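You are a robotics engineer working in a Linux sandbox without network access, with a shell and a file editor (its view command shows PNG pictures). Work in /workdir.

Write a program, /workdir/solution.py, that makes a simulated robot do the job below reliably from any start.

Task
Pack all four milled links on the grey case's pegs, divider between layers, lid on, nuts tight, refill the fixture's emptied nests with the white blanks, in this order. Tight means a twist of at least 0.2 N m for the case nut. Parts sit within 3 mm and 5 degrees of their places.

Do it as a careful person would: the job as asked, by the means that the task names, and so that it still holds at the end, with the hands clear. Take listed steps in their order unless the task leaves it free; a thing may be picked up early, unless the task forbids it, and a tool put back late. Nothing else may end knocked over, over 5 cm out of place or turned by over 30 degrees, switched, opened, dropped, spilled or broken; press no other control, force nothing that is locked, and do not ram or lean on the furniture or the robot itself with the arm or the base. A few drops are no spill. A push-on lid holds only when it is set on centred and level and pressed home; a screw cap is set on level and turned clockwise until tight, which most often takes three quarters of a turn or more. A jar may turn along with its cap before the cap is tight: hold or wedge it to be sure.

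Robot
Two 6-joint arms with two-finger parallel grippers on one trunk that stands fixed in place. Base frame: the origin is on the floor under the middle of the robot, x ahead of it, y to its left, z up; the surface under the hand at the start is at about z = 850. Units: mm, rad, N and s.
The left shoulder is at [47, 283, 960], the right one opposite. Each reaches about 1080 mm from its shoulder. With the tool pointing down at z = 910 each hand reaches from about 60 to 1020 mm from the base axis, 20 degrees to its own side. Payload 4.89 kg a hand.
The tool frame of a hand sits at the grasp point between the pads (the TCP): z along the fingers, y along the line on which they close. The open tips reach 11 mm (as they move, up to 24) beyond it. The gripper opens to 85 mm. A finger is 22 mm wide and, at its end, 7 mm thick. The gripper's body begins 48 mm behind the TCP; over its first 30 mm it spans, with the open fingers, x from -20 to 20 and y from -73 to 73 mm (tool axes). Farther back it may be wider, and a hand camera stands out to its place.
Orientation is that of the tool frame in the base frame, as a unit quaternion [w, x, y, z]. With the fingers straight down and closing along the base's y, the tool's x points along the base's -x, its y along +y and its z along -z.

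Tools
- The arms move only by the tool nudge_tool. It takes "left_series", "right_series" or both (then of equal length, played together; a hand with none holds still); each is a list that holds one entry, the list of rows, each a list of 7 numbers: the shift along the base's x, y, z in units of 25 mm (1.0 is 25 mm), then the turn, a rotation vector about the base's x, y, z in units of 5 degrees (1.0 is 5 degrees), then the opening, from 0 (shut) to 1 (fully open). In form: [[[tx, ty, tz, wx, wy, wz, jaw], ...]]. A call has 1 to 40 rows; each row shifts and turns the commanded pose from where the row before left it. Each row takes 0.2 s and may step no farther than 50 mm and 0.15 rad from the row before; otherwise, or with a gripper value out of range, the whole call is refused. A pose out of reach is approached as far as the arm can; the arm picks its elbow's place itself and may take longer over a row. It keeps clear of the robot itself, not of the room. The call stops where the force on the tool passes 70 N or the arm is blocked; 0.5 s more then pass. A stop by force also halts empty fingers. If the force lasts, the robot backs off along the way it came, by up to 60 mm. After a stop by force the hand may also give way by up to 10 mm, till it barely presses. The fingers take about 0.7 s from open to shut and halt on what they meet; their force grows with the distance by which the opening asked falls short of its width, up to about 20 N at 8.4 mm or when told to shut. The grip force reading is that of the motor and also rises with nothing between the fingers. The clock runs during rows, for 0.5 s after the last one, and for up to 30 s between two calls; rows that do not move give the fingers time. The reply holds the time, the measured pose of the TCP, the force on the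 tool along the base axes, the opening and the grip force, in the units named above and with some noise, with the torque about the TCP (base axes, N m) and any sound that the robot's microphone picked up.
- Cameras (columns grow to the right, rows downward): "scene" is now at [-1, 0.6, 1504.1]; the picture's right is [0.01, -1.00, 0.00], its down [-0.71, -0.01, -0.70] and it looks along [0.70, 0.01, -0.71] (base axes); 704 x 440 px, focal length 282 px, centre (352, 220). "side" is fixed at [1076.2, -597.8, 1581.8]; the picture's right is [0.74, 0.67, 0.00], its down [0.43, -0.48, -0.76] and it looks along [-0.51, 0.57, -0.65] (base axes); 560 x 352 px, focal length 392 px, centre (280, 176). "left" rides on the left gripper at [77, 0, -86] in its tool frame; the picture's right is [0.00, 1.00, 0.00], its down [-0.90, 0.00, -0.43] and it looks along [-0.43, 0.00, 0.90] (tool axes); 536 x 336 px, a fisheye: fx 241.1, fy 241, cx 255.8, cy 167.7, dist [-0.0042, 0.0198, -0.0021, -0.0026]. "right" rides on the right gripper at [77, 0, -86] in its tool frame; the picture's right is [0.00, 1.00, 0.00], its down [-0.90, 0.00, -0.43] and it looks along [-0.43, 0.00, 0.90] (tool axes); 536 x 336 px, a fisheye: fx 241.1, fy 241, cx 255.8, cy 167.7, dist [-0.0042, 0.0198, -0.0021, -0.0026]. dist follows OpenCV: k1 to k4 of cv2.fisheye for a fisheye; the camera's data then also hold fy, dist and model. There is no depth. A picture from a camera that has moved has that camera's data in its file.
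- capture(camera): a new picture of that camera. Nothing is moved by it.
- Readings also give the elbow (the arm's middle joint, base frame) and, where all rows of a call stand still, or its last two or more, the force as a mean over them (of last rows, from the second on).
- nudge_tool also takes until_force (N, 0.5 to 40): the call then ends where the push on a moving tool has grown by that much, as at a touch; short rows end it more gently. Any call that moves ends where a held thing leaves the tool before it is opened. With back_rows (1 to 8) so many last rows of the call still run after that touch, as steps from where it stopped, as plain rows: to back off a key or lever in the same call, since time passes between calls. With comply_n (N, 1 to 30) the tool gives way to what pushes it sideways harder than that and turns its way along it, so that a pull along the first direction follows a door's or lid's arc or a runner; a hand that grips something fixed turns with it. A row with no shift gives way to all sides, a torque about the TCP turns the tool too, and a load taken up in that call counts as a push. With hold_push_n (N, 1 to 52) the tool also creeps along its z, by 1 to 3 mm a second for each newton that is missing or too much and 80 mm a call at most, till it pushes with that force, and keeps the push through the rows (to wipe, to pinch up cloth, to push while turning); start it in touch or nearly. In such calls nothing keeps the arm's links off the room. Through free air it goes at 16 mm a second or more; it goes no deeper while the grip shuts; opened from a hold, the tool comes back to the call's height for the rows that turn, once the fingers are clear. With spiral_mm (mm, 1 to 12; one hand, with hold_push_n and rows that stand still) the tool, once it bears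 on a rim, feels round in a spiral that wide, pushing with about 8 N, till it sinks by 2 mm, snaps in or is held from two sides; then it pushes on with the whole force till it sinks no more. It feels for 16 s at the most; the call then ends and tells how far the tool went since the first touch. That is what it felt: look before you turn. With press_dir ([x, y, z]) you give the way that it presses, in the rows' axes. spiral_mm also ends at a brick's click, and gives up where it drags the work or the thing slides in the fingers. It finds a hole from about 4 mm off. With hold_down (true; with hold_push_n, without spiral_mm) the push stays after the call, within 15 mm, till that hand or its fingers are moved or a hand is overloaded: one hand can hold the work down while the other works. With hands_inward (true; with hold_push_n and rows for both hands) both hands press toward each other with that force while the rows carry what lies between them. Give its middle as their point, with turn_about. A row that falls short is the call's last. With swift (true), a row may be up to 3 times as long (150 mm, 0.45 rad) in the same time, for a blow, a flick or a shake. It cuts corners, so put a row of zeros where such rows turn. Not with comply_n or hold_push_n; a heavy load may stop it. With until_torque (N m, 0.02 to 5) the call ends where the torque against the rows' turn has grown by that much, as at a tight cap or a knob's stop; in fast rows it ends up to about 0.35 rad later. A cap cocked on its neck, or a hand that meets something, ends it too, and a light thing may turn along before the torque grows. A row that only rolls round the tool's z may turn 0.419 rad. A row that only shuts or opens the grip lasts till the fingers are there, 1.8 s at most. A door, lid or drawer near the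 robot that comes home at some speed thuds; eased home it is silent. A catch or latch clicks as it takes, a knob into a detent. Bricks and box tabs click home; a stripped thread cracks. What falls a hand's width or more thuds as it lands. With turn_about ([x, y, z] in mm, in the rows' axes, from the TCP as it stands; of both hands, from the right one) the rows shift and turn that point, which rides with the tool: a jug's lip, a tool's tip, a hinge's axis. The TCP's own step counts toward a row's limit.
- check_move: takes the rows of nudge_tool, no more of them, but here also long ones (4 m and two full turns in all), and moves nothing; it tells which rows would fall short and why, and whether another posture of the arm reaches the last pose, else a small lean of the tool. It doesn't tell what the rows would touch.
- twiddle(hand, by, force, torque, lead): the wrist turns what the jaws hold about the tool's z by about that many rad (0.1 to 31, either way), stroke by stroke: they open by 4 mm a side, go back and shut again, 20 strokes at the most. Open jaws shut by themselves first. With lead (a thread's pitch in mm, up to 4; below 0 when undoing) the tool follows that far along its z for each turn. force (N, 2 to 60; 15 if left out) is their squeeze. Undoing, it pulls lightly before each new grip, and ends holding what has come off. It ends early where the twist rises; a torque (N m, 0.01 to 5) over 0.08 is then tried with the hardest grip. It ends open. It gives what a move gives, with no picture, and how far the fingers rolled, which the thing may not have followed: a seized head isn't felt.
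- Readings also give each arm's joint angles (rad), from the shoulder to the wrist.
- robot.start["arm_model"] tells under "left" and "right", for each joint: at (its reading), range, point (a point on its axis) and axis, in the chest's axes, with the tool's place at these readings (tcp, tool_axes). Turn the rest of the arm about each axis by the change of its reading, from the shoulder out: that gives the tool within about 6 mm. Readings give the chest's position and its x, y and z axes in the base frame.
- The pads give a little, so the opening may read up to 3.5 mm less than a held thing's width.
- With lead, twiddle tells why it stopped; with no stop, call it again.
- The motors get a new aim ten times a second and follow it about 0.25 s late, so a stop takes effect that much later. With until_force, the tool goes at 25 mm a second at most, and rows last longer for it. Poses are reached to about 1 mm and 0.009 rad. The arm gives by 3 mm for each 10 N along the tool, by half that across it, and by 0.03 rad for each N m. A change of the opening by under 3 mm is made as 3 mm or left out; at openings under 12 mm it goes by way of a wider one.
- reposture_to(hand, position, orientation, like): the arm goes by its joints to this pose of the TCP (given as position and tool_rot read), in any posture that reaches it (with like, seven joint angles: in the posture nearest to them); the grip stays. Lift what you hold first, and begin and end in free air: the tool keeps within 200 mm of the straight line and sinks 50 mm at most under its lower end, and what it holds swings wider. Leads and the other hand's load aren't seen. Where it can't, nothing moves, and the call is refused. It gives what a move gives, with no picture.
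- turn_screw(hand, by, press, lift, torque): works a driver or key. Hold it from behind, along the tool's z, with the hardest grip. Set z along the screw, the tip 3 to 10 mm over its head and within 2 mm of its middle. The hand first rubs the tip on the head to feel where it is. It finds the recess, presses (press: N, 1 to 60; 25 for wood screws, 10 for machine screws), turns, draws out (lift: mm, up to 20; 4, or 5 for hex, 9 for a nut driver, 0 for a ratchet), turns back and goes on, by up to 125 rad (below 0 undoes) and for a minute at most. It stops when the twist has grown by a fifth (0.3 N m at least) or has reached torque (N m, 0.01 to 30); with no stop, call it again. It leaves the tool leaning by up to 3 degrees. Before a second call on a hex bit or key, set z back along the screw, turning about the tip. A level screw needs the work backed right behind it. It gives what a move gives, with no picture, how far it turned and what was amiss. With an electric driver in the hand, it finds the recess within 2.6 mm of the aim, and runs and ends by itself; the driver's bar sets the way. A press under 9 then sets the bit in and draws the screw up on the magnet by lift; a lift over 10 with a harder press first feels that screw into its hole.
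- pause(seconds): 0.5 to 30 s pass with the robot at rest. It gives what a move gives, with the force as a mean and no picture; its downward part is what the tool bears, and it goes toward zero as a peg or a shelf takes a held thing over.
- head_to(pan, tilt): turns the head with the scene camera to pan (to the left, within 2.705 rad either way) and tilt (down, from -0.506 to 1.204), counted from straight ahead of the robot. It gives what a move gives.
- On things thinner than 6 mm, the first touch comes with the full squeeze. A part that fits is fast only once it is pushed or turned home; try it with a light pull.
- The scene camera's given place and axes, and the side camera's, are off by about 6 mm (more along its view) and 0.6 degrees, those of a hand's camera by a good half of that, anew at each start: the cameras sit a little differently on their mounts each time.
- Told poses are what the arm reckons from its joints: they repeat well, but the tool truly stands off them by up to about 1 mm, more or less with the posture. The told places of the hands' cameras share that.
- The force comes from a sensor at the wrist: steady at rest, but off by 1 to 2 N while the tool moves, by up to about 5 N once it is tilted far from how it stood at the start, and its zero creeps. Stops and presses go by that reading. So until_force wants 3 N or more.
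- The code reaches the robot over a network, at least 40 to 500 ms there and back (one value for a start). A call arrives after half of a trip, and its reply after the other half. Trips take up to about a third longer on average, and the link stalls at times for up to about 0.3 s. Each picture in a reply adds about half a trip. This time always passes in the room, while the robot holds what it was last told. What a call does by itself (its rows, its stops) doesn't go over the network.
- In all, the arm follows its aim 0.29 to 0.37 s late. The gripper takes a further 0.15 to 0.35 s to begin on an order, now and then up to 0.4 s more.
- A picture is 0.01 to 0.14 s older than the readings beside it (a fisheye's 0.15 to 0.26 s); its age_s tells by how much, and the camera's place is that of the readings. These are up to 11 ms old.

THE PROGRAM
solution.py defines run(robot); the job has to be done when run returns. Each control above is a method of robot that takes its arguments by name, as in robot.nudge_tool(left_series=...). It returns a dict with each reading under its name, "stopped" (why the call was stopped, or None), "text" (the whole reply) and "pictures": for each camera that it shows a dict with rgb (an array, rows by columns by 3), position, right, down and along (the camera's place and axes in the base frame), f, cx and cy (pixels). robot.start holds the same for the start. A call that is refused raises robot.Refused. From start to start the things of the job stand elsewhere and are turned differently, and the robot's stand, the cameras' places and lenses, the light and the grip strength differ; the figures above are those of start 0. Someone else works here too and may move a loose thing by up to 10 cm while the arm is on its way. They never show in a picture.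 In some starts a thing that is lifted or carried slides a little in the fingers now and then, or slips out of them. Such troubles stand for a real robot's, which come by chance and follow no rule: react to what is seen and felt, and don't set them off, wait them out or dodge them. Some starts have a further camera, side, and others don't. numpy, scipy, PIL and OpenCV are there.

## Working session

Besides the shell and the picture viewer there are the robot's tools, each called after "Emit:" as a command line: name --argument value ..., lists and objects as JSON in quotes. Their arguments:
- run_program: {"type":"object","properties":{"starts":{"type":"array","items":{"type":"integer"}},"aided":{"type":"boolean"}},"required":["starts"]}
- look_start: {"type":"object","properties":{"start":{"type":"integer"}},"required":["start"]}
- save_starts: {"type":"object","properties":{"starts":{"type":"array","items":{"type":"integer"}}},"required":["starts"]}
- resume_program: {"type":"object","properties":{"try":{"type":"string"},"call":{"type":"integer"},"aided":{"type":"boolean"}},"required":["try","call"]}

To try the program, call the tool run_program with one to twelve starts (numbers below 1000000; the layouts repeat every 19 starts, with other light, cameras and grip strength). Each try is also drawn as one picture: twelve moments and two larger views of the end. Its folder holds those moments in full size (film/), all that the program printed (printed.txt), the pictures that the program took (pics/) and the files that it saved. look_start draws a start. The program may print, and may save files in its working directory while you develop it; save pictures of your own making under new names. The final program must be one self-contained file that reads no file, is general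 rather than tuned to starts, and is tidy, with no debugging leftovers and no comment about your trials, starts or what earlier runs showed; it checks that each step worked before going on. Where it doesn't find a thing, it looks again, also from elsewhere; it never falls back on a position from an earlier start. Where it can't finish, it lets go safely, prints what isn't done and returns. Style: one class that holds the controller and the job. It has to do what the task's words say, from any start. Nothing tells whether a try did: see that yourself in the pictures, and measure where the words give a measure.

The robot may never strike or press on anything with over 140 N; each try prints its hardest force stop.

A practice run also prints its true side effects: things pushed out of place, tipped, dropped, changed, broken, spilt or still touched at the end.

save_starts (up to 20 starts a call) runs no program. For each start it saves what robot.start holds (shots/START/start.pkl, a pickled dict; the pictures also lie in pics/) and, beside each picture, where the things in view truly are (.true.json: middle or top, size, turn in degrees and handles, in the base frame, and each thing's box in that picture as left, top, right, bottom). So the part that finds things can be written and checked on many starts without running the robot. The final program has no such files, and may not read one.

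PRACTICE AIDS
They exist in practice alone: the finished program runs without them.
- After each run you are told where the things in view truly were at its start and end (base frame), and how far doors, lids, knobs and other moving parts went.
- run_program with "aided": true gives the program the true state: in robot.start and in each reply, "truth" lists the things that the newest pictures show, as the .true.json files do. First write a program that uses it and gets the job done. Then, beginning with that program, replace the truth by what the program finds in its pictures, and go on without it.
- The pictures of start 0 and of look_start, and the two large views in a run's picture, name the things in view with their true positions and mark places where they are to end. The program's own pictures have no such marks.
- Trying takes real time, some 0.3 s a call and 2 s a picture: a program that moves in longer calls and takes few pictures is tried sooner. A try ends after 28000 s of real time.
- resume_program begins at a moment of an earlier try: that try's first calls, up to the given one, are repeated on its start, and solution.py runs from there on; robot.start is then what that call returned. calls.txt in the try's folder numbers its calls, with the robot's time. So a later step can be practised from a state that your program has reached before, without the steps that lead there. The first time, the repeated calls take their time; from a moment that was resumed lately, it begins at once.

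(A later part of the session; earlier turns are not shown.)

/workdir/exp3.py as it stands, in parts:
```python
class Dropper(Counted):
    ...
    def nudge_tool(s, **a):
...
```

View /workdir/v/m152.png

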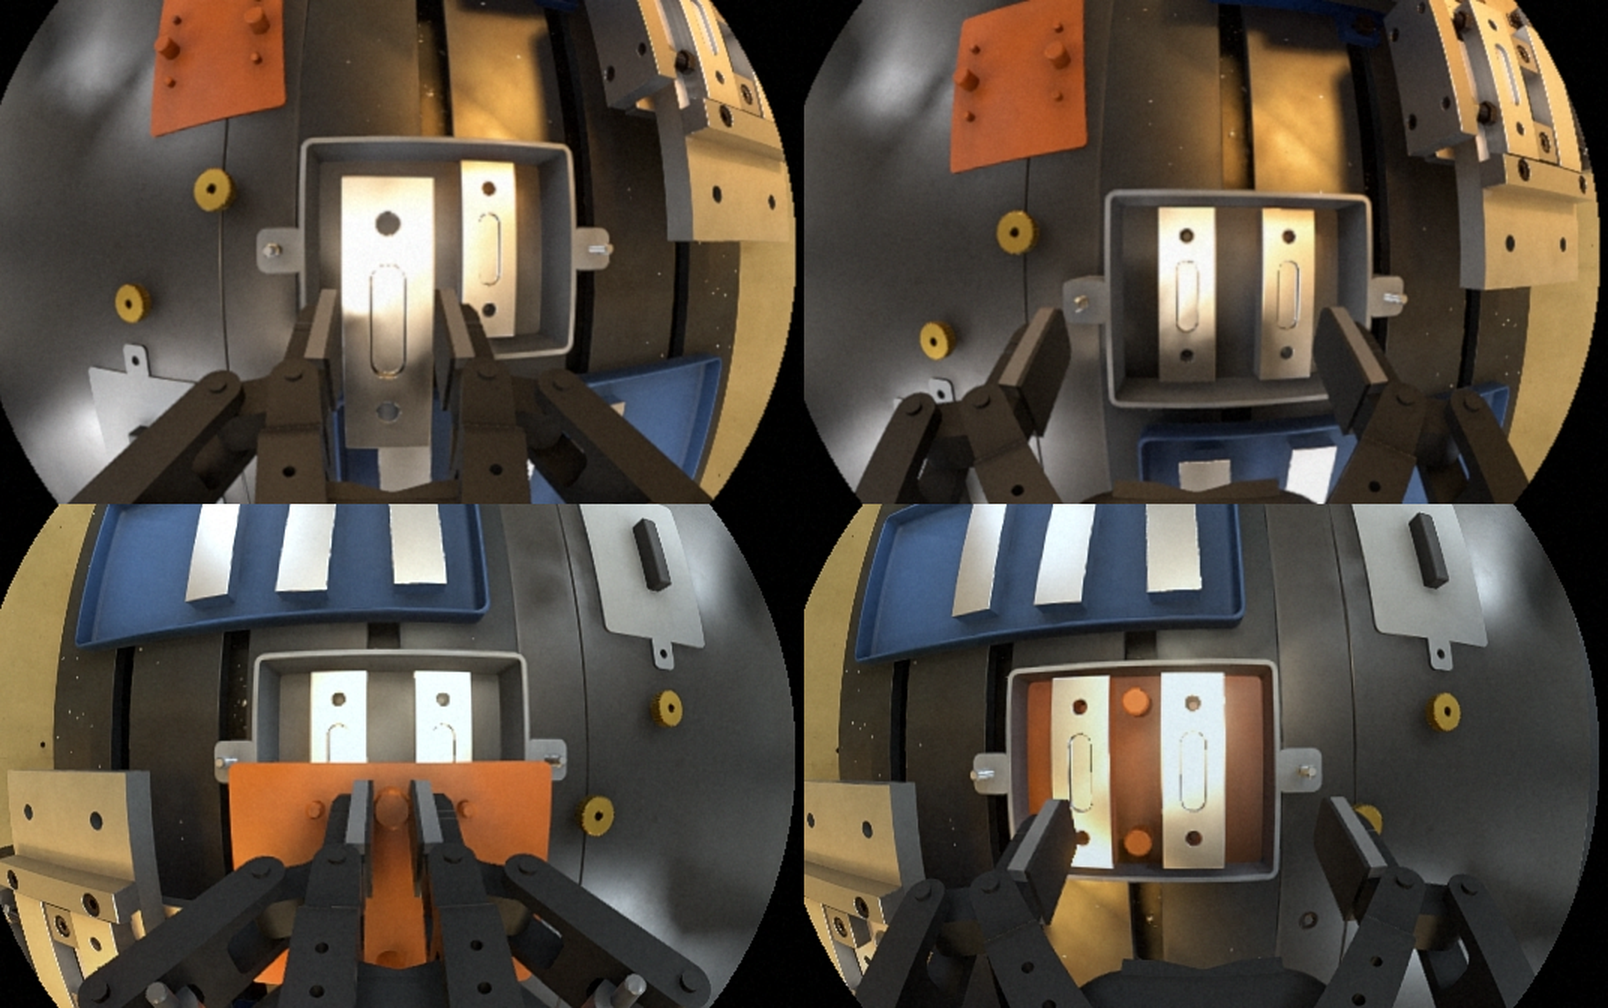

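Emit:
run_program --starts '[155,156,157,158,159,160,161,162,163,164,165,166]'

```text
start 155: the program ran to its end; ended at 747 s after 368 calls; force stops 0; side effects: none; picture: runs/043_start155/film.png
truly, at the start (base frame, mm): milled link middle [906.0, 1.0, 935.0], turned 0.0 degrees; milled link middle [906.0, 357.0, 935.0], turned 0.0 degrees; milled link middle [738.0, -450.0, 862.0], turned -2.0 degrees; milled link middle [806.0, -450.0, 862.0], turned 3.0 degrees; case divider middle [598.0, 36.0, 860.0], turned 101.0 degrees; case lid middle [593.0, -322.0, 861.0], turned 78.0 degrees; case nut middle [545.0, -111.0, 858.0], turned 10.0 degrees; case nut middle [592.0, -122.0, 858.0], turned -14.0 degrees; white blank middle [566.0, 149.0, 858.0], turned 88.0 degrees; white blank middle [584.0, 236.0, 858.0], turned 86.0 degrees; spindle guard middle [806.0, 548.0, 1343.0], turned to 0.0 degrees (shut 0.0, open 100.0)
truly, at the end (base frame, mm): milled link middle [787.0, -125.0, 881.0], turned 0.0 degrees; milled link middle [728.0, -126.0, 881.0], turned 179.0 degrees; milled link middle [786.0, -125.0, 862.0], turned 0.0 degrees; milled link middle [728.0, -125.0, 862.0], turned 0.0 degrees; case divider middle [757.0, -126.0, 880.0], turned 0.0 degrees; case lid middle [757.0, -125.0, 904.0], turned 0.0 degrees; case nut middle [674.0, -125.0, 905.0], turned 89.0 degrees; case nut middle [838.0, -126.0, 905.0], turned -116.0 degrees; white blank middle [906.0, 357.0, 935.0], turned 0.0 degrees; white blank middle [906.0, 1.0, 935.0], turned 180.0 degrees
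truly, parts that move: spindle guard turns from 0 (shut) to 100 (open) degrees: 0 at the start, 0 to 0 on the way, 0 at the end; sliding jaw slides from -1 (shut) to 12 (open) mm: 0.1 at the start, 0.1 to 0.1 on the way, 0.1 at the end; near left ball plunger slides from 0 (shut) to 2 (open) mm: -0 at the start, -0 to -0 on the way, -0 at the end
Setback: the link slipped out of the fingers.
The job is done.

start 156: the program ran to its end; ended at 694 s after 341 calls; force stops 0; side effects: none; picture: runs/043_start156/film.png
truly, at the start (base frame, mm): milled link middle [856.0, 101.0, 935.0], turned 0.0 degrees; milled link middle [856.0, 457.0, 935.0], turned 0.0 degrees; milled link middle [688.0, -350.0, 862.0], turned -2.0 degrees; milled link middle [756.0, -350.0, 862.0], turned 3.0 degrees; case divider middle [564.0, 135.0, 860.0], turned 106.0 degrees; case lid middle [483.0, -186.0, 861.0], turned 100.0 degrees; case nut middle [506.0, 18.0, 858.0], turned -30.0 degrees; case nut middle [572.0, 3.0, 858.0], turned -16.0 degrees; white blank middle [553.0, 268.0, 858.0], turned 86.0 degrees; white blank middle [563.0, 330.0, 858.0], turned 96.0 degrees; aluminium blank middle [688.0, -180.0, 862.0], turned 2.0 degrees; link case middle [705.0, -25.0, 879.0], turned 0.0 degrees; aluminium blank middle [756.0, -177.0, 862.0], turned -3.0 degrees; tray for blanks middle [795.0, -180.0, 861.0], turned 0.0 degrees; aluminium blank middle [824.0, -180.0, 862.0], turned 1.0 degrees; tray for milled parts middle [795.0, -350.0, 861.0], turned 0.0 degrees
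truly, at the end (base frame, mm): milled link middle [735.0, -24.0, 881.0], turned 0.0 degrees; milled link middle [677.0, -24.0, 881.0], turned 180.0 degrees; milled link middle [677.0, -24.0, 862.0], turned 0.0 degrees; milled link middle [735.0, -24.0, 862.0], turned 0.0 degrees; case divider middle [706.0, -24.0, 880.0], turned 180.0 degrees; case lid middle [706.0, -24.0, 904.0], turned 0.0 degrees; case nut middle [624.0, -24.0, 905.0], turned 50.0 degrees; case nut middle [788.0, -24.0, 905.0], turned -115.0 degrees; white blank middle [856.0, 101.0, 935.0], turned 180.0 degrees; white blank middle [856.0, 457.0, 935.0], turned 0.0 degrees
truly, parts that move: vise screw turns from 0 (shut) to 1080 (open) degrees: 0 at the start, 0 to 0 on the way, 0 at the end; sliding jaw slides from -1 (shut) to 12 (open) mm: 0.1 at the start, 0.1 to 0.1 on the way, 0.1 at the end; spindle guard turns from 0 (shut) to 100 (open) degrees: 0 at the start, 0 to 0 on the way, 0 at the end; near left ball plunger slides from 0 (shut) to 2 (open) mm: -0 at the start, -0 to -0 on the way, -0 at the end
The job is done.

start 157: the program ran to its end; ended at 719 s after 337 calls; force stops 0; side effects: none; picture: runs/043_start157/film.png
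truly, at the start (base frame, mm): milled link middle [856.0, 1.0, 935.0], turned 0.0 degrees; milled link middle [856.0, 357.0, 935.0], turned 0.0 degrees; milled link middle [688.0, -450.0, 862.0], turned -2.0 degrees; milled link middle [756.0, -450.0, 862.0], turned 3.0 degrees; case divider middle [572.0, 31.0, 860.0], turned -31.0 degrees; case lid middle [538.0, -311.0, 861.0], turned 95.0 degrees; case nut middle [523.0, -146.0, 858.0], turned 30.0 degrees; case nut middle [519.0, -86.0, 858.0], turned 6.0 degrees; white blank middle [550.0, 155.0, 858.0], turned 90.0 degrees; white blank middle [526.0, 265.0, 858.0], turned 74.0 degrees; link case middle [705.0, -125.0, 879.0], turned 0.0 degrees
truly, at the end (base frame, mm): milled link middle [735.0, -126.0, 881.0], turned -1.0 degrees; milled link middle [677.0, -126.0, 881.0], turned 180.0 degrees; milled link middle [676.0, -125.0, 862.0], turned 0.0 degrees; milled link middle [734.0, -125.0, 862.0], turned 0.0 degrees; case divider middle [706.0, -125.0, 880.0], turned 180.0 degrees; case lid middle [706.0, -126.0, 904.0], turned 0.0 degrees; case nut middle [787.0, -126.0, 905.0], turned -41.0 degrees; case nut middle [623.0, -125.0, 905.0], turned 84.0 degrees; white blank middle [856.0, 1.0, 935.0], turned 180.0 degrees; white blank middle [856.0, 357.0, 935.0], turned 0.0 degrees; aluminium blank middle [688.0, -280.0, 862.0], turned 2.0 degrees
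truly, parts that move: sliding jaw slides from -1 (shut) to 12 (open) mm: 0.1 at the start, 0.1 to 0.1 on the way, 0.1 at the end; spindle guard turns from 0 (shut) to 100 (open) degrees: 0 at the start, 0 to 0 on the way, 0 at the end; near left ball plunger slides from 0 (shut) to 2 (open) mm: -0 at the start, -0 to -0 on the way, -0 at the end
The job is done.

start 158: the program ran to its end; ended at 682 s after 337 calls; force stops 0; side effects: none; picture: runs/043_start158/film.png
truly, at the start (base frame, mm): milled link middle [906.0, 151.0, 935.0], turned 0.0 degrees; milled link middle [906.0, 507.0, 935.0], turned 0.0 degrees; milled link middle [738.0, -300.0, 862.0], turned -2.0 degrees; milled link middle [806.0, -300.0, 862.0], turned 3.0 degrees; case divider middle [622.0, 182.0, 860.0], turned 90.0 degrees; case lid middle [613.0, -175.0, 861.0], turned 91.0 degrees; case nut middle [586.0, -34.0, 858.0], turned -4.0 degrees; case nut middle [608.0, 27.0, 858.0], turned -46.0 degrees; white blank middle [606.0, 302.0, 858.0], turned 106.0 degrees; white blank middle [598.0, 378.0, 858.0], turned 92.0 degrees; aluminium blank middle [738.0, -130.0, 862.0], turned 2.0 degrees
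truly, at the end (base frame, mm): milled link middle [786.0, 26.0, 881.0], turned 0.0 degrees; milled link middle [728.0, 25.0, 881.0], turned -180.0 degrees; milled link middle [786.0, 26.0, 862.0], turned 1.0 degrees; milled link middle [728.0, 25.0, 862.0], turned 1.0 degrees; case divider middle [757.0, 25.0, 880.0], turned -179.0 degrees; case lid middle [758.0, 26.0, 904.0], turned 0.0 degrees; case nut middle [675.0, 25.0, 905.0], turned 75.0 degrees; case nut middle [839.0, 27.0, 905.0], turned 32.0 degrees; white blank middle [906.0, 151.0, 935.0], turned -180.0 degrees; white blank middle [906.0, 507.0, 935.0], turned 0.0 degrees
truly, parts that move: sliding jaw slides from -1 (shut) to 12 (open) mm: 0.1 at the start, 0.1 to 0.1 on the way, 0.1 at the end; spindle guard turns from 0 (shut) to 100 (open) degrees: 0 at the start, 0 to 0 on the way, 0 at the end; near left ball plunger slides from 0 (shut) to 2 (open) mm: -0 at the start, -0 to 0.3 on the way, 0.1 at the end
The job is done.

start 159: the program ran to its end; ended at 678 s after 336 calls; force stops 0; side effects: none; picture: runs/043_start159/film.png
truly, at the start (base frame, mm): milled link middle [806.0, 1.0, 935.0], turned 0.0 degrees; milled link middle [806.0, 357.0, 935.0], turned 0.0 degrees; milled link middle [638.0, -450.0, 862.0], turned -2.0 degrees; milled link middle [706.0, -450.0, 862.0], turned 3.0 degrees; case divider middle [512.0, 28.0, 860.0], turned 96.0 degrees; case lid middle [412.0, -255.0, 861.0], turned 97.0 degrees; case nut middle [415.0, -85.0, 858.0], turned 4.0 degrees; case nut middle [462.0, -114.0, 858.0], turned 22.0 degrees; white blank middle [469.0, 153.0, 858.0], turned 107.0 degrees; white blank middle [512.0, 255.0, 858.0], turned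 116.0 degrees; aluminium blank middle [638.0, -280.0, 862.0], turned 2.0 degrees; link case middle [655.0, -125.0, 879.0], turned 0.0 degrees; spindle guard middle [706.0, 548.0, 1343.0], turned to 0.0 degrees (shut 0.0, open 100.0); aluminium blank middle [706.0, -277.0, 862.0], turned -3.0 degrees; tray for blanks middle [745.0, -280.0, 861.0], turned 0.0 degrees; aluminium blank middle [774.0, -280.0, 862.0], turned 1.0 degrees
truly, at the end (base frame, mm): milled link middle [684.0, -126.0, 881.0], turned -1.0 degrees; milled link middle [626.0, -125.0, 881.0], turned 180.0 degrees; milled link middle [627.0, -125.0, 862.0], turned 0.0 degrees; milled link middle [685.0, -125.0, 862.0], turned -1.0 degrees; case divider middle [655.0, -125.0, 880.0], turned 0.0 degrees; case lid middle [656.0, -126.0, 904.0], turned 0.0 degrees; case nut middle [738.0, -126.0, 905.0], turned -99.0 degrees; case nut middle [574.0, -125.0, 905.0], turned 100.0 degrees; white blank middle [806.0, 357.0, 935.0], turned 0.0 degrees; white blank middle [806.0, 1.0, 935.0], turned 180.0 degrees; aluminium blank middle [638.0, -280.0, 862.0], turned 2.0 degrees
truly, parts that move: spindle guard turns from 0 (shut) to 100 (open) degrees: 0 at the start, 0 to 0 on the way, 0 at the end; sliding jaw slides from -1 (shut) to 12 (open) mm: 0.1 at the start, 0.1 to 0.1 on the way, 0.1 at the end; vise screw turns from 0 (shut) to 1080 (open) degrees: 0 at the start, 0 to 0 on the way, 0 at the end; near left ball plunger slides from 0 (shut) to 2 (open) mm: -0 at the start, -0 to -0 on the way, -0 at the end
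The job is done.

start 160: the program ran to its end; ended at 704 s after 332 calls; force stops 0; side effects: none; picture: runs/043_start160/film.png
truly, at the start (base frame, mm): milled link middle [856.0, 1.0, 935.0], turned 0.0 degrees; milled link middle [856.0, 357.0, 935.0], turned 0.0 degrees; milled link middle [688.0, -450.0, 862.0], turned -2.0 degrees; milled link middle [756.0, -450.0, 862.0], turned 3.0 degrees; case divider middle [532.0, 20.0, 860.0], turned 93.0 degrees; case lid middle [534.0, -307.0, 861.0], turned 88.0 degrees; case nut middle [493.0, -145.0, 858.0], turned 17.0 degrees; case nut middle [574.0, -95.0, 858.0], turned -7.0 degrees; white blank middle [573.0, 138.0, 858.0], turned 81.0 degrees; white blank middle [510.0, 217.0, 858.0], turned 65.0 degrees; aluminium blank middle [688.0, -280.0, 862.0], turned 2.0 degrees; link case middle [705.0, -125.0, 879.0], turned 0.0 degrees; aluminium blank middle [756.0, -277.0, 862.0], turned -3.0 degrees; spindle guard middle [756.0, 548.0, 1343.0], turned to 0.0 degrees (shut 0.0, open 100.0); tray for blanks middle [795.0, -280.0, 861.0], turned 0.0 degrees; aluminium blank middle [824.0, -280.0, 862.0], turned 1.0 degrees
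truly, at the end (base frame, mm): milled link middle [736.0, -126.0, 881.0], turned -1.0 degrees; milled link middle [679.0, -126.0, 881.0], turned 180.0 degrees; milled link middle [678.0, -125.0, 862.0], turned 0.0 degrees; milled link middle [736.0, -125.0, 862.0], turned 0.0 degrees; case divider middle [707.0, -126.0, 880.0], turned 0.0 degrees; case lid middle [707.0, -125.0, 904.0], turned 0.0 degrees; case nut middle [788.0, -125.0, 905.0], turned -87.0 degrees; case nut middle [624.0, -125.0, 905.0], turned 69.0 degrees; white blank middle [856.0, 357.0, 935.0], turned 0.0 degrees; white blank middle [856.0, 1.0, 935.0], turned 180.0 degrees; aluminium blank middle [688.0, -280.0, 862.0], turned 2.0 degrees
truly, parts that move: spindle guard turns from 0 (shut) to 100 (open) degrees: 0 at the start, 0 to 0 on the way, 0 at the end; sliding jaw slides from -1 (shut) to 12 (open) mm: 0.1 at the start, 0.1 to 0.1 on the way, 0.1 at the end; near left ball plunger slides from 0 (shut) to 2 (open) mm: -0 at the start, -0 to -0 on the way, -0 at the end
The job is done.

start 161: the program ran to its end; ended at 732 s after 353 calls; force stops 0; side effects: none; picture: runs/043_start161/film.png
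truly, at the start (base frame, mm): milled link middle [856.0, 51.0, 935.0], turned 0.0 degrees; milled link middle [856.0, 407.0, 935.0], turned 0.0 degrees; milled link middle [688.0, -400.0, 862.0], turned -2.0 degrees; milled link middle [756.0, -400.0, 862.0], turned 3.0 degrees; case divider middle [543.0, 70.0, 860.0], turned 84.0 degrees; case lid middle [497.0, -237.0, 861.0], turned 68.0 degrees; case nut middle [477.0, -46.0, 858.0], turned -17.0 degrees; case nut middle [530.0, -94.0, 858.0], turned 17.0 degrees; white blank middle [557.0, 202.0, 858.0], turned 93.0 degrees; white blank middle [520.0, 282.0, 858.0], turned 54.0 degrees; aluminium blank middle [688.0, -230.0, 862.0], turned 2.0 degrees; link case middle [705.0, -75.0, 879.0], turned 0.0 degrees
truly, at the end (base frame, mm): milled link middle [737.0, -75.0, 881.0], turned -1.0 degrees; milled link middle [679.0, -75.0, 881.0], turned 179.0 degrees; milled link middle [736.0, -75.0, 862.0], turned -1.0 degrees; milled link middle [678.0, -75.0, 862.0], turned 0.0 degrees; case divider middle [708.0, -75.0, 880.0], turned -1.0 degrees; case lid middle [708.0, -75.0, 904.0], turned -1.0 degrees; case nut middle [790.0, -76.0, 905.0], turned -117.0 degrees; case nut middle [626.0, -74.0, 905.0], turned 95.0 degrees; white blank middle [856.0, 407.0, 935.0], turned 0.0 degrees; white blank middle [856.0, 51.0, 935.0], turned 180.0 degrees
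truly, parts that move: vise screw turns from 0 (shut) to 1080 (open) degrees: 0 at the start, 0 to 0 on the way, 0 at the end; sliding jaw slides from -1 (shut) to 12 (open) mm: 0.1 at the start, 0.1 to 0.1 on the way, 0.1 at the end; spindle guard turns from 0 (shut) to 100 (open) degrees: 0 at the start, 0 to 0 on the way, 0 at the end; near left ball plunger slides from 0 (shut) to 2 (open) mm: -0 at the start, -0 to -0 on the way, -0 at the end
The job is done.

start 162: the program ran to its end; ended at 668 s after 345 calls; force stops 0; side effects: none; picture: runs/043_start162/film.png
truly, at the start (base frame, mm): milled link middle [806.0, 101.0, 935.0], turned 0.0 degrees; milled link middle [806.0, 457.0, 935.0], turned 0.0 degrees; milled link middle [638.0, -350.0, 862.0], turned -2.0 degrees; milled link middle [706.0, -350.0, 862.0], turned 3.0 degrees; case divider middle [516.0, 125.0, 860.0], turned 100.0 degrees; case lid middle [478.0, -215.0, 861.0], turned 89.0 degrees; case nut middle [477.0, -56.0, 858.0], turned -28.0 degrees; case nut middle [472.0, 11.0, 858.0], turned 105.0 degrees; white blank middle [500.0, 272.0, 858.0], turned 90.0 degrees; white blank middle [509.0, 361.0, 858.0], turned 71.0 degrees; spindle guard middle [706.0, 648.0, 1343.0], turned to 0.0 degrees (shut 0.0, open 100.0); four-nest fixture middle [816.0, 285.0, 922.0], turned 0.0 degrees
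truly, at the end (base frame, mm): milled link middle [684.0, -27.0, 881.0], turned -1.0 degrees; milled link middle [627.0, -26.0, 881.0], turned 179.0 degrees; milled link middle [626.0, -26.0, 862.0], turned -1.0 degrees; milled link middle [684.0, -27.0, 862.0], turned 0.0 degrees; case divider middle [655.0, -27.0, 880.0], turned 179.0 degrees; case lid middle [654.0, -27.0, 904.0], turned -1.0 degrees; case nut middle [736.0, -28.0, 905.0], turned -131.0 degrees; case nut middle [572.0, -25.0, 905.0], turned -177.0 degrees; white blank middle [806.0, 457.0, 935.0], turned 0.0 degrees; white blank middle [806.0, 101.0, 935.0], turned -180.0 degrees
truly, parts that move: spindle guard turns from 0 (shut) to 100 (open) degrees: 0 at the start, 0 to 0 on the way, 0 at the end; vise screw turns from 0 (shut) to 1080 (open) degrees: 0 at the start, 0 to 0 on the way, 0 at the end; sliding jaw slides from -1 (shut) to 12 (open) mm: 0.1 at the start, 0.1 to 0.1 on the way, 0.1 at the end; near left ball plunger slides from 0 (shut) to 2 (open) mm: -0 at the start, -0 to -0 on the way, -0 at the end
The job is done.

start 163: the program ran to its end; ended at 735 s after 338 calls; force stops 0; side effects: none; picture: runs/043_start163/film.png
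truly, at the start (base frame, mm): milled link middle [806.0, 101.0, 935.0], turned 0.0 degrees; milled link middle [806.0, 457.0, 935.0], turned 0.0 degrees; milled link middle [638.0, -350.0, 862.0], turned -2.0 degrees; milled link middle [706.0, -350.0, 862.0], turned 3.0 degrees; case divider middle [521.0, 119.0, 860.0], turned 94.0 degrees; case lid middle [495.0, -225.0, 861.0], turned 91.0 degrees; case nut middle [478.0, -48.0, 858.0], turned -30.0 degrees; case nut middle [457.0, 20.0, 858.0], turned -3.0 degrees; white blank middle [487.0, 249.0, 858.0], turned 85.0 degrees; white blank middle [465.0, 360.0, 858.0], turned -55.0 degrees; four-nest fixture middle [816.0, 285.0, 922.0], turned 0.0 degrees; spindle guard middle [706.0, 648.0, 1343.0], turned to 0.0 degrees (shut 0.0, open 100.0); aluminium blank middle [865.0, 457.0, 935.0], turned 0.0 degrees; aluminium blank middle [638.0, -180.0, 862.0], turned 2.0 degrees; spindle middle [770.0, 670.0, 1385.0], turned to 0.0 degrees (shut 0.0, open 360.0); link case middle [655.0, -25.0, 879.0], turned 0.0 degrees
truly, at the end (base frame, mm): milled link middle [686.0, -24.0, 881.0], turned -1.0 degrees; milled link middle [628.0, -24.0, 881.0], turned 179.0 degrees; milled link middle [687.0, -24.0, 862.0], turned 0.0 degrees; milled link middle [629.0, -24.0, 862.0], turned 0.0 degrees; case divider middle [657.0, -24.0, 880.0], turned 180.0 degrees; case lid middle [659.0, -23.0, 904.0], turned 0.0 degrees; case nut middle [576.0, -23.0, 905.0], turned 49.0 degrees; case nut middle [740.0, -24.0, 905.0], turned -105.0 degrees; white blank middle [806.0, 457.0, 935.0], turned 0.0 degrees; white blank middle [806.0, 101.0, 935.0], turned 0.0 degrees
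truly, parts that move: spindle guard turns from 0 (shut) to 100 (open) degrees: 0 at the start, 0 to 0 on the way, 0 at the end; spindle turns from 0 (shut) to 360 (open) degrees: 0 at the start, 0 to 0 on the way, 0 at the end; vise screw turns from 0 (shut) to 1080 (open) degrees: 0 at the start, 0 to 0 on the way, 0 at the end; sliding jaw slides from -1 (shut) to 12 (open) mm: 0.1 at the start, 0.1 to 0.1 on the way, 0.1 at the end; near left ball plunger slides from 0 (shut) to 2 (open) mm: -0 at the start, -0 to -0 on the way, -0 at the end
The job is done.

start 164: the program ran to its end; ended at 779 s after 357 calls; force stops 0; side effects: none; picture: runs/043_start164/film.png
truly, at the start (base frame, mm): milled link middle [856.0, 51.0, 935.0], turned 0.0 degrees; milled link middle [856.0, 407.0, 935.0], turned 0.0 degrees; milled link middle [688.0, -400.0, 862.0], turned -2.0 degrees; milled link middle [756.0, -400.0, 862.0], turned 3.0 degrees; case divider middle [562.0, 87.0, 860.0], turned 88.0 degrees; case lid middle [554.0, -288.0, 861.0], turned 79.0 degrees; case nut middle [534.0, -128.0, 858.0], turned 91.0 degrees; case nut middle [524.0, -68.0, 858.0], turned 29.0 degrees; white blank middle [557.0, 204.0, 858.0], turned -106.0 degrees; white blank middle [575.0, 293.0, 858.0], turned 76.0 degrees; aluminium blank middle [688.0, -230.0, 862.0], turned 2.0 degrees; link case middle [705.0, -75.0, 879.0], turned 0.0 degrees; aluminium blank middle [756.0, -227.0, 862.0], turned -3.0 degrees; tray for blanks middle [795.0, -230.0, 861.0], turned 0.0 degrees; aluminium blank middle [824.0, -230.0, 862.0], turned 1.0 degrees; four-nest fixture middle [866.0, 235.0, 922.0], turned 0.0 degrees
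truly, at the end (base frame, mm): milled link middle [736.0, -77.0, 881.0], turned -1.0 degrees; milled link middle [678.0, -76.0, 881.0], turned 179.0 degrees; case divider middle [707.0, -77.0, 880.0], turned 179.0 degrees; case lid middle [707.0, -77.0, 904.0], turned -1.0 degrees; case nut middle [624.0, -75.0, 905.0], turned 169.0 degrees; case nut middle [788.0, -77.0, 905.0], turned -44.0 degrees; white blank middle [856.0, 51.0, 935.0], turned 0.0 degrees; white blank middle [856.0, 407.0, 935.0], turned 0.0 degrees
truly, parts that move: sliding jaw slides from -1 (shut) to 12 (open) mm: 0.1 at the start, 0.1 to 0.1 on the way, 0.1 at the end; spindle guard turns from 0 (shut) to 100 (open) degrees: 0 at the start, 0 to 0 on the way, 0 at the end; spindle turns from 0 (shut) to 360 (open) degrees: 0 at the start, 0 to 0 on the way, 0 at the end; near left ball plunger slides from 0 (shut) to 2 (open) mm: -0 at the start, -0 to -0 on the way, -0 at the end
The job is done.

start 165: the program ran to its end; ended at 718 s after 333 calls; force stops 0; side effects: none; picture: runs/043_start165/film.png
truly, at the start (base frame, mm): milled link middle [806.0, -49.0, 935.0], turned 0.0 degrees; milled link middle [806.0, 307.0, 935.0], turned 0.0 degrees; milled link middle [638.0, -500.0, 862.0], turned -2.0 degrees; milled link middle [706.0, -500.0, 862.0], turned 3.0 degrees; case divider middle [501.0, -24.0, 860.0], turned 84.0 degrees; case lid middle [479.0, -355.0, 861.0], turned 126.0 degrees; case nut middle [493.0, -190.0, 858.0], turned -23.0 degrees; case nut middle [517.0, -140.0, 858.0], turned -18.0 degrees; white blank middle [492.0, 98.0, 858.0], turned 106.0 degrees; white blank middle [493.0, 221.0, 858.0], turned 99.0 degrees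; aluminium blank middle [638.0, -330.0, 862.0], turned 2.0 degrees; link case middle [655.0, -175.0, 879.0], turned 0.0 degrees; aluminium blank middle [706.0, -327.0, 862.0], turned -3.0 degrees; tray for blanks middle [745.0, -330.0, 861.0], turned 0.0 degrees; aluminium blank middle [774.0, -330.0, 862.0], turned 1.0 degrees
truly, at the end (base frame, mm): milled link middle [686.0, -175.0, 881.0], turned 0.0 degrees; milled link middle [628.0, -176.0, 881.0], turned 180.0 degrees; milled link middle [685.0, -176.0, 862.0], turned 0.0 degrees; milled link middle [627.0, -176.0, 862.0], turned 0.0 degrees; case divider middle [657.0, -175.0, 880.0], turned 0.0 degrees; case lid middle [657.0, -176.0, 904.0], turned 0.0 degrees; case nut middle [738.0, -175.0, 905.0], turned -155.0 degrees; case nut middle [574.0, -176.0, 905.0], turned 60.0 degrees; white blank middle [806.0, 307.0, 935.0], turned 0.0 degrees; white blank middle [806.0, -49.0, 935.0], turned 180.0 degrees; aluminium blank middle [638.0, -330.0, 862.0], turned 2.0 degrees; aluminium blank middle [706.0, -327.0, 862.0], turned -3.0 degrees
truly, parts that move: vise screw turns from 0 (shut) to 1080 (open) degrees: 0 at the start, 0 to 0 on the way, 0 at the end; sliding jaw slides from -1 (shut) to 12 (open) mm: 0.1 at the start, 0.1 to 0.1 on the way, 0.1 at the end; near left ball plunger slides from 0 (shut) to 2 (open) mm: -0 at the start, -0 to -0 on the way, -0 at the end
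The job is done.

start 166: the program ran to its end; ended at 755 s after 363 calls; force stops 0; side effects: none; picture: runs/043_start166/film.png
truly, at the start (base frame, mm): milled link middle [856.0, 101.0, 935.0], turned 0.0 degrees; milled link middle [856.0, 457.0, 935.0], turned 0.0 degrees; milled link middle [688.0, -350.0, 862.0], turned -2.0 degrees; milled link middle [756.0, -350.0, 862.0], turned 3.0 degrees; case divider middle [546.0, 140.0, 860.0], turned 91.0 degrees; case lid middle [527.0, -186.0, 861.0], turned 98.0 degrees; case nut middle [561.0, -25.0, 858.0], turned -3.0 degrees; case nut middle [492.0, 24.0, 858.0], turned -116.0 degrees; white blank middle [511.0, 253.0, 858.0], turned 85.0 degrees; white blank middle [491.0, 323.0, 858.0], turned 78.0 degrees; aluminium blank middle [688.0, -180.0, 862.0], turned 2.0 degrees; link case middle [705.0, -25.0, 879.0], turned 0.0 degrees
truly, at the end (base frame, mm): milled link middle [737.0, -25.0, 881.0], turned -1.0 degrees; milled link middle [679.0, -24.0, 881.0], turned 179.0 degrees; milled link middle [677.0, -24.0, 862.0], turned -1.0 degrees; milled link middle [735.0, -26.0, 862.0], turned -1.0 degrees; case divider middle [708.0, -24.0, 880.0], turned 179.0 degrees; case lid middle [707.0, -25.0, 904.0], turned -1.0 degrees; case nut middle [789.0, -27.0, 905.0], turned -117.0 degrees; case nut middle [625.0, -23.0, 905.0], turned 137.0 degrees; white blank middle [855.0, 457.0, 935.0], turned 0.0 degrees; white blank middle [856.0, 101.0, 935.0], turned 180.0 degrees
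truly, parts that move: vise screw turns from 0 (shut) to 1080 (open) degrees: 0 at the start, 0 to 0 on the way, 0 at the end; sliding jaw slides from -1 (shut) to 12 (open) mm: 0.1 at the start, 0.1 to 0.1 on the way, 0.1 at the end; spindle guard turns from 0 (shut) to 100 (open) degrees: 0 at the start, 0 to 0 on the way, 0 at the end; near left ball plunger slides from 0 (shut) to 2 (open) mm: -0 at the start, -0 to -0 on the way, -0 at the end
Setback: the nut slipped out of the fingers.
The job is done.
```

```bash
cd /workdir; ls runs/043_start164/pics | grep png | tr '\n' ' '; python3 - <<'EOF'
from PIL import Image
import glob,os
fs=sorted(f for f in glob.glob('runs/043_start164/pics/*.png'))
fs=[f for f in fs if 100<=int(os.path.basename(f)[:3])<=215]
print([os.path.basename(f) for f in fs])
W=4
im=Image.new('RGB',(402*W,252*((len(fs)+W-1)//W)))
for i,f in enumerate(fs):
    im.paste(Image.open(f).convert('RGB').resize((402,252),Image.LANCZOS),((i%W)*402,(i//W)*252))
im.save('v/m164.png')
EOF
```

```text
000_left.png 000_right.png 000_scene.png 000_side.png 004_right.png 008_left.png 012_right.png 014_right.png 018_right.png 022_right.png 026_right.png 028_right.png 034_left.png 036_left.png 040_left.png 044_left.png 048_left.png 050_left.png 056_right.png 060_left.png 064_right.png 068_left.png 071_left.png 075_right.png 077_right.png 086_right.png 095_right.png 099_right.png 101_right.png 110_right.png 120_right.png 124_left.png 126_left.png 134_left.png 143_left.png 153_left.png 157_left.png 165_left.png 173_left.png 177_left.png 185_left.png 203_left.png 207_right.png 209_right.png 217_right.png 226_right.png 228_right.png 231_right.png 238_right.png 247_right.png 250_right.png 289_right.png 293_left.png 296_left.png 303_left.png 316_left.png 318_left.png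 354_left.png 356_left.png 358_left.png 365_left.png 376_left.png 378_left.png 380_left.png 383_left.png 385_left.png 393_left.png 405_left.png ['101_right.png', '110_right.png', '120_right.png', '124_left.png', '126_left.png', '134_left.png', '143_left.png', '153_left.png', '157_left.png', '165_left.png', '173_left.png', '177_left.png', '185_left.png', '203_left.png', '207_right.png', '209_right.png']
```

View /workdir/v/m164.png

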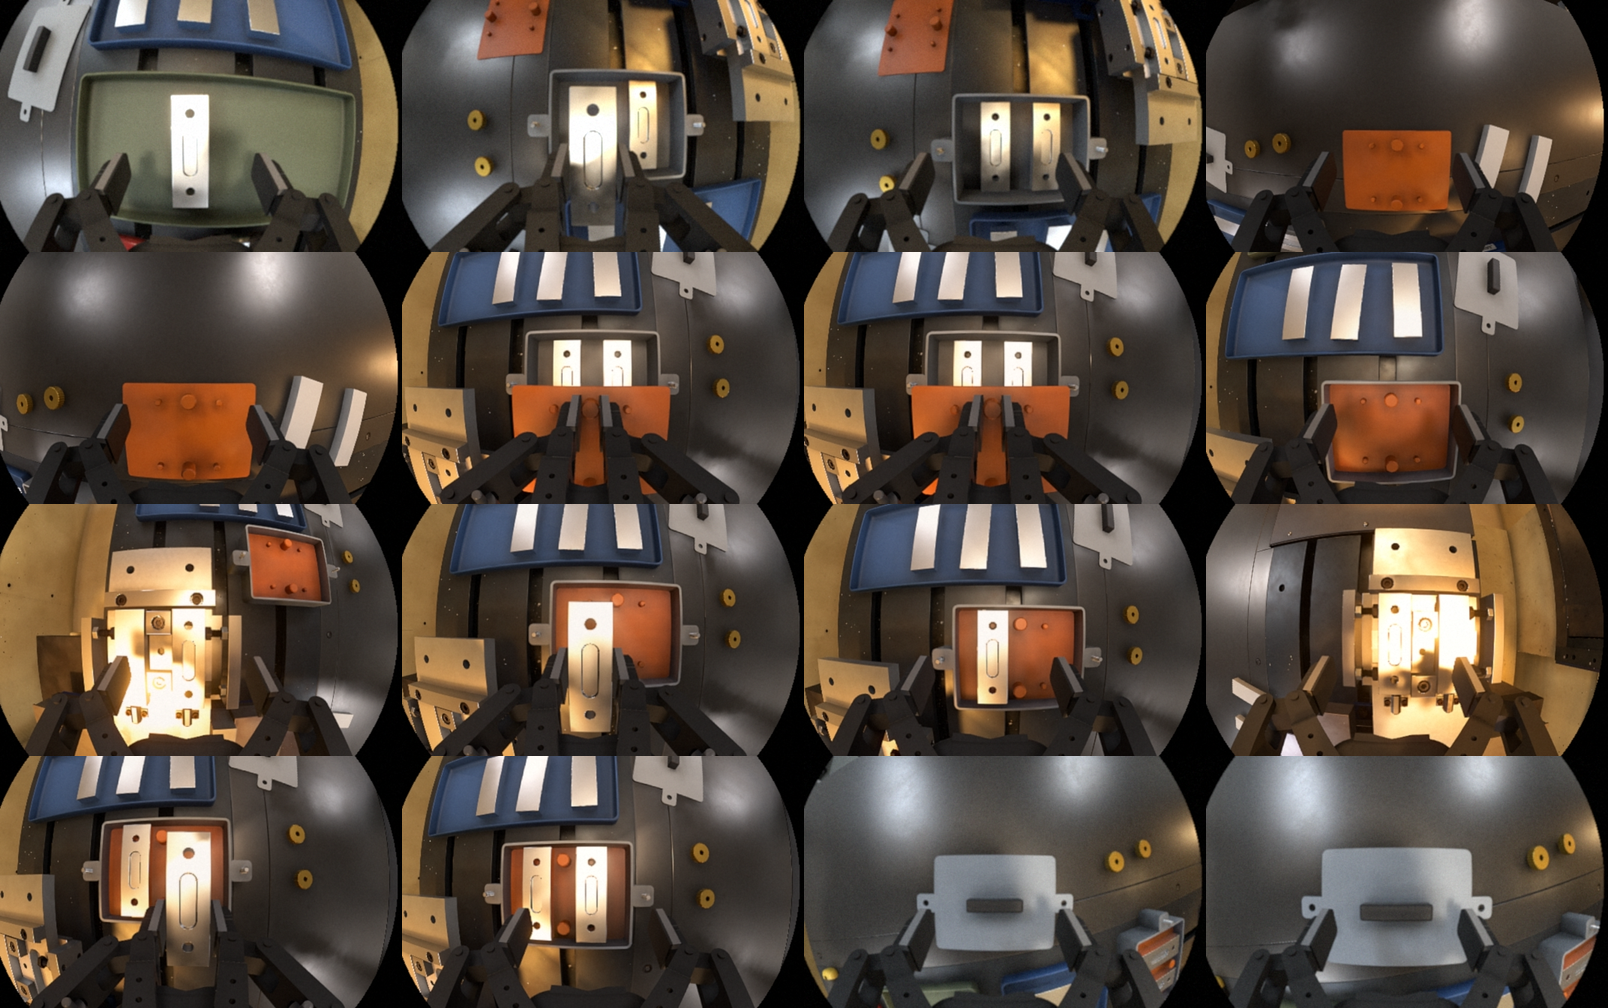

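View /workdir/start0/pics/000_scene.png

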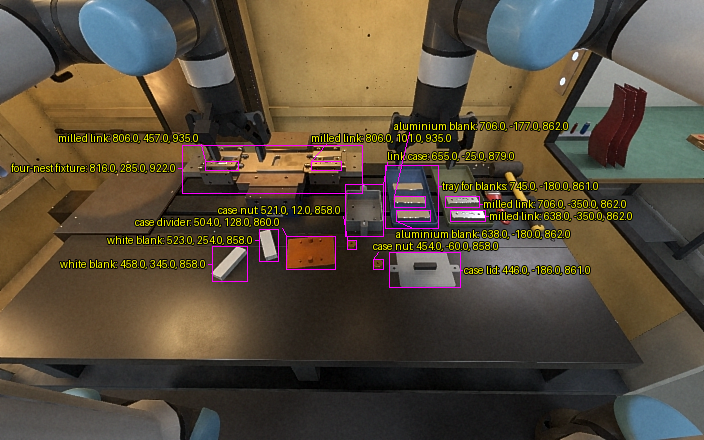

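```bash
cd /workdir; grep -n capture runs/043_start163/calls.txt | tr '\n' ';' | cut -c1-3000; echo; sed -n 205,300p runs/043_start163/calls.txt | awk '{printf "%s %.1f(%.1f) %s | ", $1, $2, $2-p, substr($4,1,3); p=$2}'; cmp solution.py final_v42.txt && echo same
```

```text
3:3 5.5 s capture;6:6 11.9 s capture;9:9 18.8 s capture;12:12 23.0 s capture;15:15 27.6 s capture;18:18 33.1 s capture;21:21 38.8 s capture;23:23 43.1 s capture;27:27 52.7 s capture;29:29 55.9 s capture;32:32 60.5 s capture;35:35 66.0 s capture;38:38 71.7 s capture;40:40 76.0 s capture;44:44 85.0 s capture;47:47 93.3 s capture;49:49 98.8 s capture;51:51 104.5 s capture;53:53 108.9 s capture;56:56 118.1 s capture;58:58 121.6 s capture;65:65 136.6 s capture;77:77 156.8 s capture;80:80 162.7 s capture;82:82 166.3 s capture;89:89 181.7 s capture;97:97 196.0 s capture;100:100 204.9 s capture;102:102 208.5 s capture;109:109 223.0 s capture;119:119 239.5 s capture;122:122 243.9 s capture;129:129 257.5 s capture;137:137 271.5 s capture;140:140 279.2 s capture;147:147 296.2 s capture;157:157 312.3 s capture;160:160 321.1 s capture;162:162 324.7 s capture;169:169 339.2 s capture;178:178 352.3 s capture;180:180 357.7 s capture;182:182 361.2 s capture;189:189 376.0 s capture;198:198 388.9 s capture;201:201 392.3 s capture;236:236 501.2 s capture;240:240 512.3 s capture;242:242 515.5 s capture;249:249 529.7 s capture;258:258 542.9 s capture;260:260 545.2 s capture;293:293 647.8 s capture;295:295 653.4 s capture;297:297 656.9 s capture;304:304 671.8 s capture;316:316 690.0 s capture;318:318 696.1 s capture;320:320 699.7 s capture;327:327 714.4 s capture;337:337 730.7 s capture;

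205 402.0(402.0) nud | 206 403.8(1.8) nud | 207 405.7(1.9) nud | 208 407.7(2.0) nud | 209 410.8(3.1) nud | 210 415.6(4.8) nud | 211 419.4(3.8) nud | 212 423.2(3.8) nud | 213 426.8(3.6) nud | 214 430.7(3.9) nud | 215 434.6(3.9) nud | 216 438.5(3.9) nud | 217 442.3(3.8) nud | 218 446.2(3.9) nud | 219 450.0(3.8) nud | 220 453.9(3.9) nud | 221 457.7(3.8) nud | 222 461.5(3.8) nud | 223 465.4(3.9) nud | 224 469.3(3.9) nud | 225 473.2(3.9) nud | 226 476.5(3.3) nud | 227 479.1(2.6) nud | 228 480.8(1.7) nud | 229 485.8(5.0) nud | 230 487.4(1.6) nud | 231 488.9(1.5) nud | 232 491.1(2.2) nud | 233 495.2(4.1) nud | 234 496.4(1.2) nud | 235 501.0(4.6) nud | 236 501.2(0.2) cap | 237 503.6(2.4) nud | 238 508.0(4.4) nud | 239 512.0(4.0) nud | 240 512.3(0.3) cap | 241 515.3(3.0) nud | 242 515.5(0.2) cap | 243 518.2(2.7) nud | 244 520.5(2.3) nud | 245 522.1(1.6) nud | 246 524.1(2.0) nud | 247 525.2(1.1) nud | 248 529.4(4.2) nud | 249 529.7(0.3) cap | 250 531.2(1.5) nud | 251 532.8(1.6) nud | 252 534.2(1.4) nud | 253 535.5(1.3) nud | 254 537.3(1.8) nud | 255 538.8(1.5) nud | 256 540.2(1.4) nud | 257 542.5(2.3) nud | 258 542.9(0.4) cap | 259 544.9(2.0) nud | 260 545.2(0.3) cap | 261 547.1(1.9) nud | 262 549.5(2.4) nud | 263 553.6(4.1) nud | 264 555.4(1.8) nud | 265 557.4(2.0) nud | 266 559.4(2.0) nud | 267 560.9(1.5) nud | 268 564.7(3.8) nud | 269 568.7(4.0) nud | 270 572.5(3.8) nud | 271 576.2(3.7) nud | 272 580.0(3.8) nud | 273 583.7(3.7) nud | 274 587.5(3.8) nud | 275 591.2(3.7) nud | 276 595.2(4.0) nud | 277 599.0(3.8) nud | 278 602.8(3.8) nud | 279 606.5(3.7) nud | 280 610.3(3.8) nud | 281 614.0(3.7) nud | 282 618.0(4.0) nud | 283 621.8(3.8) nud | 284 625.1(3.3) nud | 285 627.5(2.4) nud | 286 629.5(2.0) nud | 287 634.8(5.3) nud | 288 636.4(1.6) nud | 289 638.1(1.7) nud | 290 640.2(2.1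) nud | 291 644.4(4.2) nud | 292 647.5(3.1) nud | 293 647.8(0.3) cap | 294 653.1(5.3) nud | 295 653.4(0.3) cap | 296 656.7(3.3) nud | 297 656.9(0.2) cap | 298 658.9(2.0) nud | 299 661.2(2.3) nud | 300 663.0(1.8) nud | same
```

```bash
cd /workdir; cat > solution.py <<'EOF'
def run(robot):
    s = robot.start
    print("stopped:", s["stopped"])
    print({k: s[k] for k in s if "torque" in k or "wrist_force" in k or "width" in k})
EOF
```

```text
(no output)
```

Emit:
resume_program --try "043_start163" --call 229

```text
start 163: the program ran to its end; ended at 486 s after 0 calls; force stops 0; side effects: link lid is still touched; link nut is still touched; picture: runs/044_start163/film.png
truly, at the start (base frame, mm): milled link middle [806.0, 101.0, 935.0], turned 0.0 degrees; milled link middle [806.0, 457.0, 935.0], turned 0.0 degrees; milled link middle [638.0, -350.0, 862.0], turned -2.0 degrees; milled link middle [706.0, -350.0, 862.0], turned 3.0 degrees; case divider middle [521.0, 119.0, 860.0], turned 94.0 degrees; case lid middle [495.0, -225.0, 861.0], turned 91.0 degrees; case nut middle [478.0, -48.0, 858.0], turned -30.0 degrees; case nut middle [457.0, 20.0, 858.0], turned -3.0 degrees; white blank middle [487.0, 249.0, 858.0], turned 85.0 degrees; white blank middle [465.0, 360.0, 858.0], turned -55.0 degrees; four-nest fixture middle [816.0, 285.0, 922.0], turned 0.0 degrees; spindle guard middle [706.0, 648.0, 1343.0], turned to 0.0 degrees (shut 0.0, open 100.0); aluminium blank middle [865.0, 457.0, 935.0], turned 0.0 degrees; aluminium blank middle [638.0, -180.0, 862.0], turned 2.0 degrees; spindle middle [770.0, 670.0, 1385.0], turned to 0.0 degrees (shut 0.0, open 360.0); link case middle [655.0, -25.0, 879.0], turned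 0.0 degrees
truly, at the end (base frame, mm): milled link middle [685.0, -24.0, 881.0], turned 0.0 degrees; milled link middle [627.0, -25.0, 881.0], turned -180.0 degrees; milled link middle [685.0, -24.0, 862.0], turned 0.0 degrees; milled link middle [628.0, -25.0, 862.0], turned 0.0 degrees; case divider middle [656.0, -24.0, 880.0], turned -180.0 degrees; case lid middle [658.0, -24.0, 904.0], turned 0.0 degrees; case nut middle [478.0, -48.0, 858.0], turned -30.0 degrees; case nut middle [739.0, -24.0, 905.0], turned -104.0 degrees; white blank middle [487.0, 249.0, 858.0], turned 85.0 degrees; white blank middle [465.0, 360.0, 858.0], turned -55.0 degrees; link case middle [657.0, -24.0, 879.0], turned 0.0 degrees; aluminium blank middle [706.0, -177.0, 862.0], turned -3.0 degrees; tray for blanks middle [745.0, -180.0, 861.0], turned 0.0 degrees; aluminium blank middle [774.0, -180.0, 862.0], turned 1.0 degrees; aluminium blank middle [865.0, 101.0, 935.0], turned 0.0 degrees; aluminium blank middle [638.0, -180.0, 862.0], turned 2.0 degrees
truly, parts that move: spindle guard turns from 0 (shut) to 100 (open) degrees: 0 at the start, 0 to 0 on the way, 0 at the end; spindle turns from 0 (shut) to 360 (open) degrees: 0 at the start, 0 to 0 on the way, 0 at the end; vise screw turns from 0 (shut) to 1080 (open) degrees: 0 at the start, 0 to 0 on the way, 0 at the end; sliding jaw slides from -1 (shut) to 12 (open) mm: 0.1 at the start, 0.1 to 0.1 on the way, 0.1 at the end
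stopped: stopped in row 14 (right hand): the torque grew by the amount asked; the commanded pose is now the measured one
{'left_wrist_force': [-0.4, -1.6, 15.6], 'left_torque': [0.02, -0.08, 0.02], 'left_gripper_width': 0.0, 'right_wrist_force': [0.7, 0.2, 0.4], 'right_torque': [-0.01, -0.01, -0.05], 'right_gripper_width': 25.2}
```

Emit:
resume_program --try "043_start163" --call 287

```text
start 163: the program ran to its end; ended at 635 s after 0 calls; force stops 0; side effects: link lid is still touched; link nut is still touched; picture: runs/045_start163/film.png
truly, at the start (base frame, mm): milled link middle [806.0, 101.0, 935.0], turned 0.0 degrees; milled link middle [806.0, 457.0, 935.0], turned 0.0 degrees; milled link middle [638.0, -350.0, 862.0], turned -2.0 degrees; milled link middle [706.0, -350.0, 862.0], turned 3.0 degrees; case divider middle [521.0, 119.0, 860.0], turned 94.0 degrees; case lid middle [495.0, -225.0, 861.0], turned 91.0 degrees; case nut middle [478.0, -48.0, 858.0], turned -30.0 degrees; case nut middle [457.0, 20.0, 858.0], turned -3.0 degrees; white blank middle [487.0, 249.0, 858.0], turned 85.0 degrees; white blank middle [465.0, 360.0, 858.0], turned -55.0 degrees; four-nest fixture middle [816.0, 285.0, 922.0], turned 0.0 degrees; spindle guard middle [706.0, 648.0, 1343.0], turned to 0.0 degrees (shut 0.0, open 100.0); aluminium blank middle [865.0, 457.0, 935.0], turned 0.0 degrees; aluminium blank middle [638.0, -180.0, 862.0], turned 2.0 degrees; spindle middle [770.0, 670.0, 1385.0], turned to 0.0 degrees (shut 0.0, open 360.0); link case middle [655.0, -25.0, 879.0], turned 0.0 degrees
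truly, at the end (base frame, mm): case lid middle [659.0, -23.0, 904.0], turned 0.0 degrees; case nut middle [576.0, -23.0, 905.0], turned 49.0 degrees; case nut middle [740.0, -24.0, 905.0], turned -105.0 degrees; white blank middle [487.0, 249.0, 858.0], turned 85.0 degrees; white blank middle [465.0, 360.0, 858.0], turned -55.0 degrees; link case middle [658.0, -24.0, 879.0], turned 0.0 degrees; aluminium blank middle [706.0, -177.0, 862.0], turned -3.0 degrees; tray for blanks middle [745.0, -180.0, 861.0], turned 0.0 degrees; aluminium blank middle [774.0, -180.0, 862.0], turned 1.0 degrees; aluminium blank middle [638.0, -180.0, 862.0], turned 2.0 degrees; aluminium blank middle [865.0, 101.0, 935.0], turned 0.0 degrees; near left ball plunger middle [808.0, 155.0, 935.0], slid to -0.0 (shut 0.0, open 2.0); tray for milled parts middle [745.0, -350.0, 861.0], turned 0.0 degrees; four-nest fixture middle [816.0, 285.0, 922.0], turned 0.0 degrees; vise screw middle [899.0, 258.0, 883.0], turned to 0.0 degrees (shut 0.0, open 1080.0); chip brush middle [720.0, -465.0, 858.0], turned 0.0 degrees
truly, parts that move: spindle guard turns from 0 (shut) to 100 (open) degrees: 0 at the start, 0 to 0 on the way, 0 at the end; spindle turns from 0 (shut) to 360 (open) degrees: 0 at the start, 0 to 0 on the way, 0 at the end; vise screw turns from 0 (shut) to 1080 (open) degrees: 0 at the start, 0 to 0 on the way, 0 at the end; sliding jaw slides from -1 (shut) to 12 (open) mm: 0.1 at the start, 0.1 to 0.1 on the way, 0.1 at the end; near left ball plunger slides from 0 (shut) to 2 (open) mm: -0 at the start, -0 to -0 on the way, -0 at the end
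stopped: stopped in row 12 (left hand): the torque grew by the amount asked; the commanded pose is now the measured one
{'left_wrist_force': [1.6, -0.3, -0.2], 'left_torque': [-0.03, -0.04, -0.05], 'left_gripper_width': 25.2, 'right_wrist_force': [-1.8, 0.5, 15.5], 'right_torque': [0.13, -0.01, -0.06], 'right_gripper_width': 0.0}
```

```bash
cd /workdir; cp final_v42.txt solution.py; cmp solution.py runs/043_start166/solution.py && echo restored
```

```text
restored
```

```bash
cd /workdir; cat > solution.py <<'EOF'
import numpy as np
def run(robot):
    for i in range(9):
        r = robot.nudge_tool(left_series=[[[0, 0, 0, 0, 0, -0.3, 0.0]] + [[0, 0, 0, 0, 0, 0, 0.0]] * 3])
        c = robot.capture(camera="left")
        nuts = [(t["centre"], t.get("yaw")) for t in c.get("truth", []) if t["name"] == "case nut" and t["centre"][0] < 600]
        print(f"{1.5 * (i + 1):.1f} deg: torque z {r['left_torque'][2]:.2f}", nuts)
EOF
```

```text
(no output)
```

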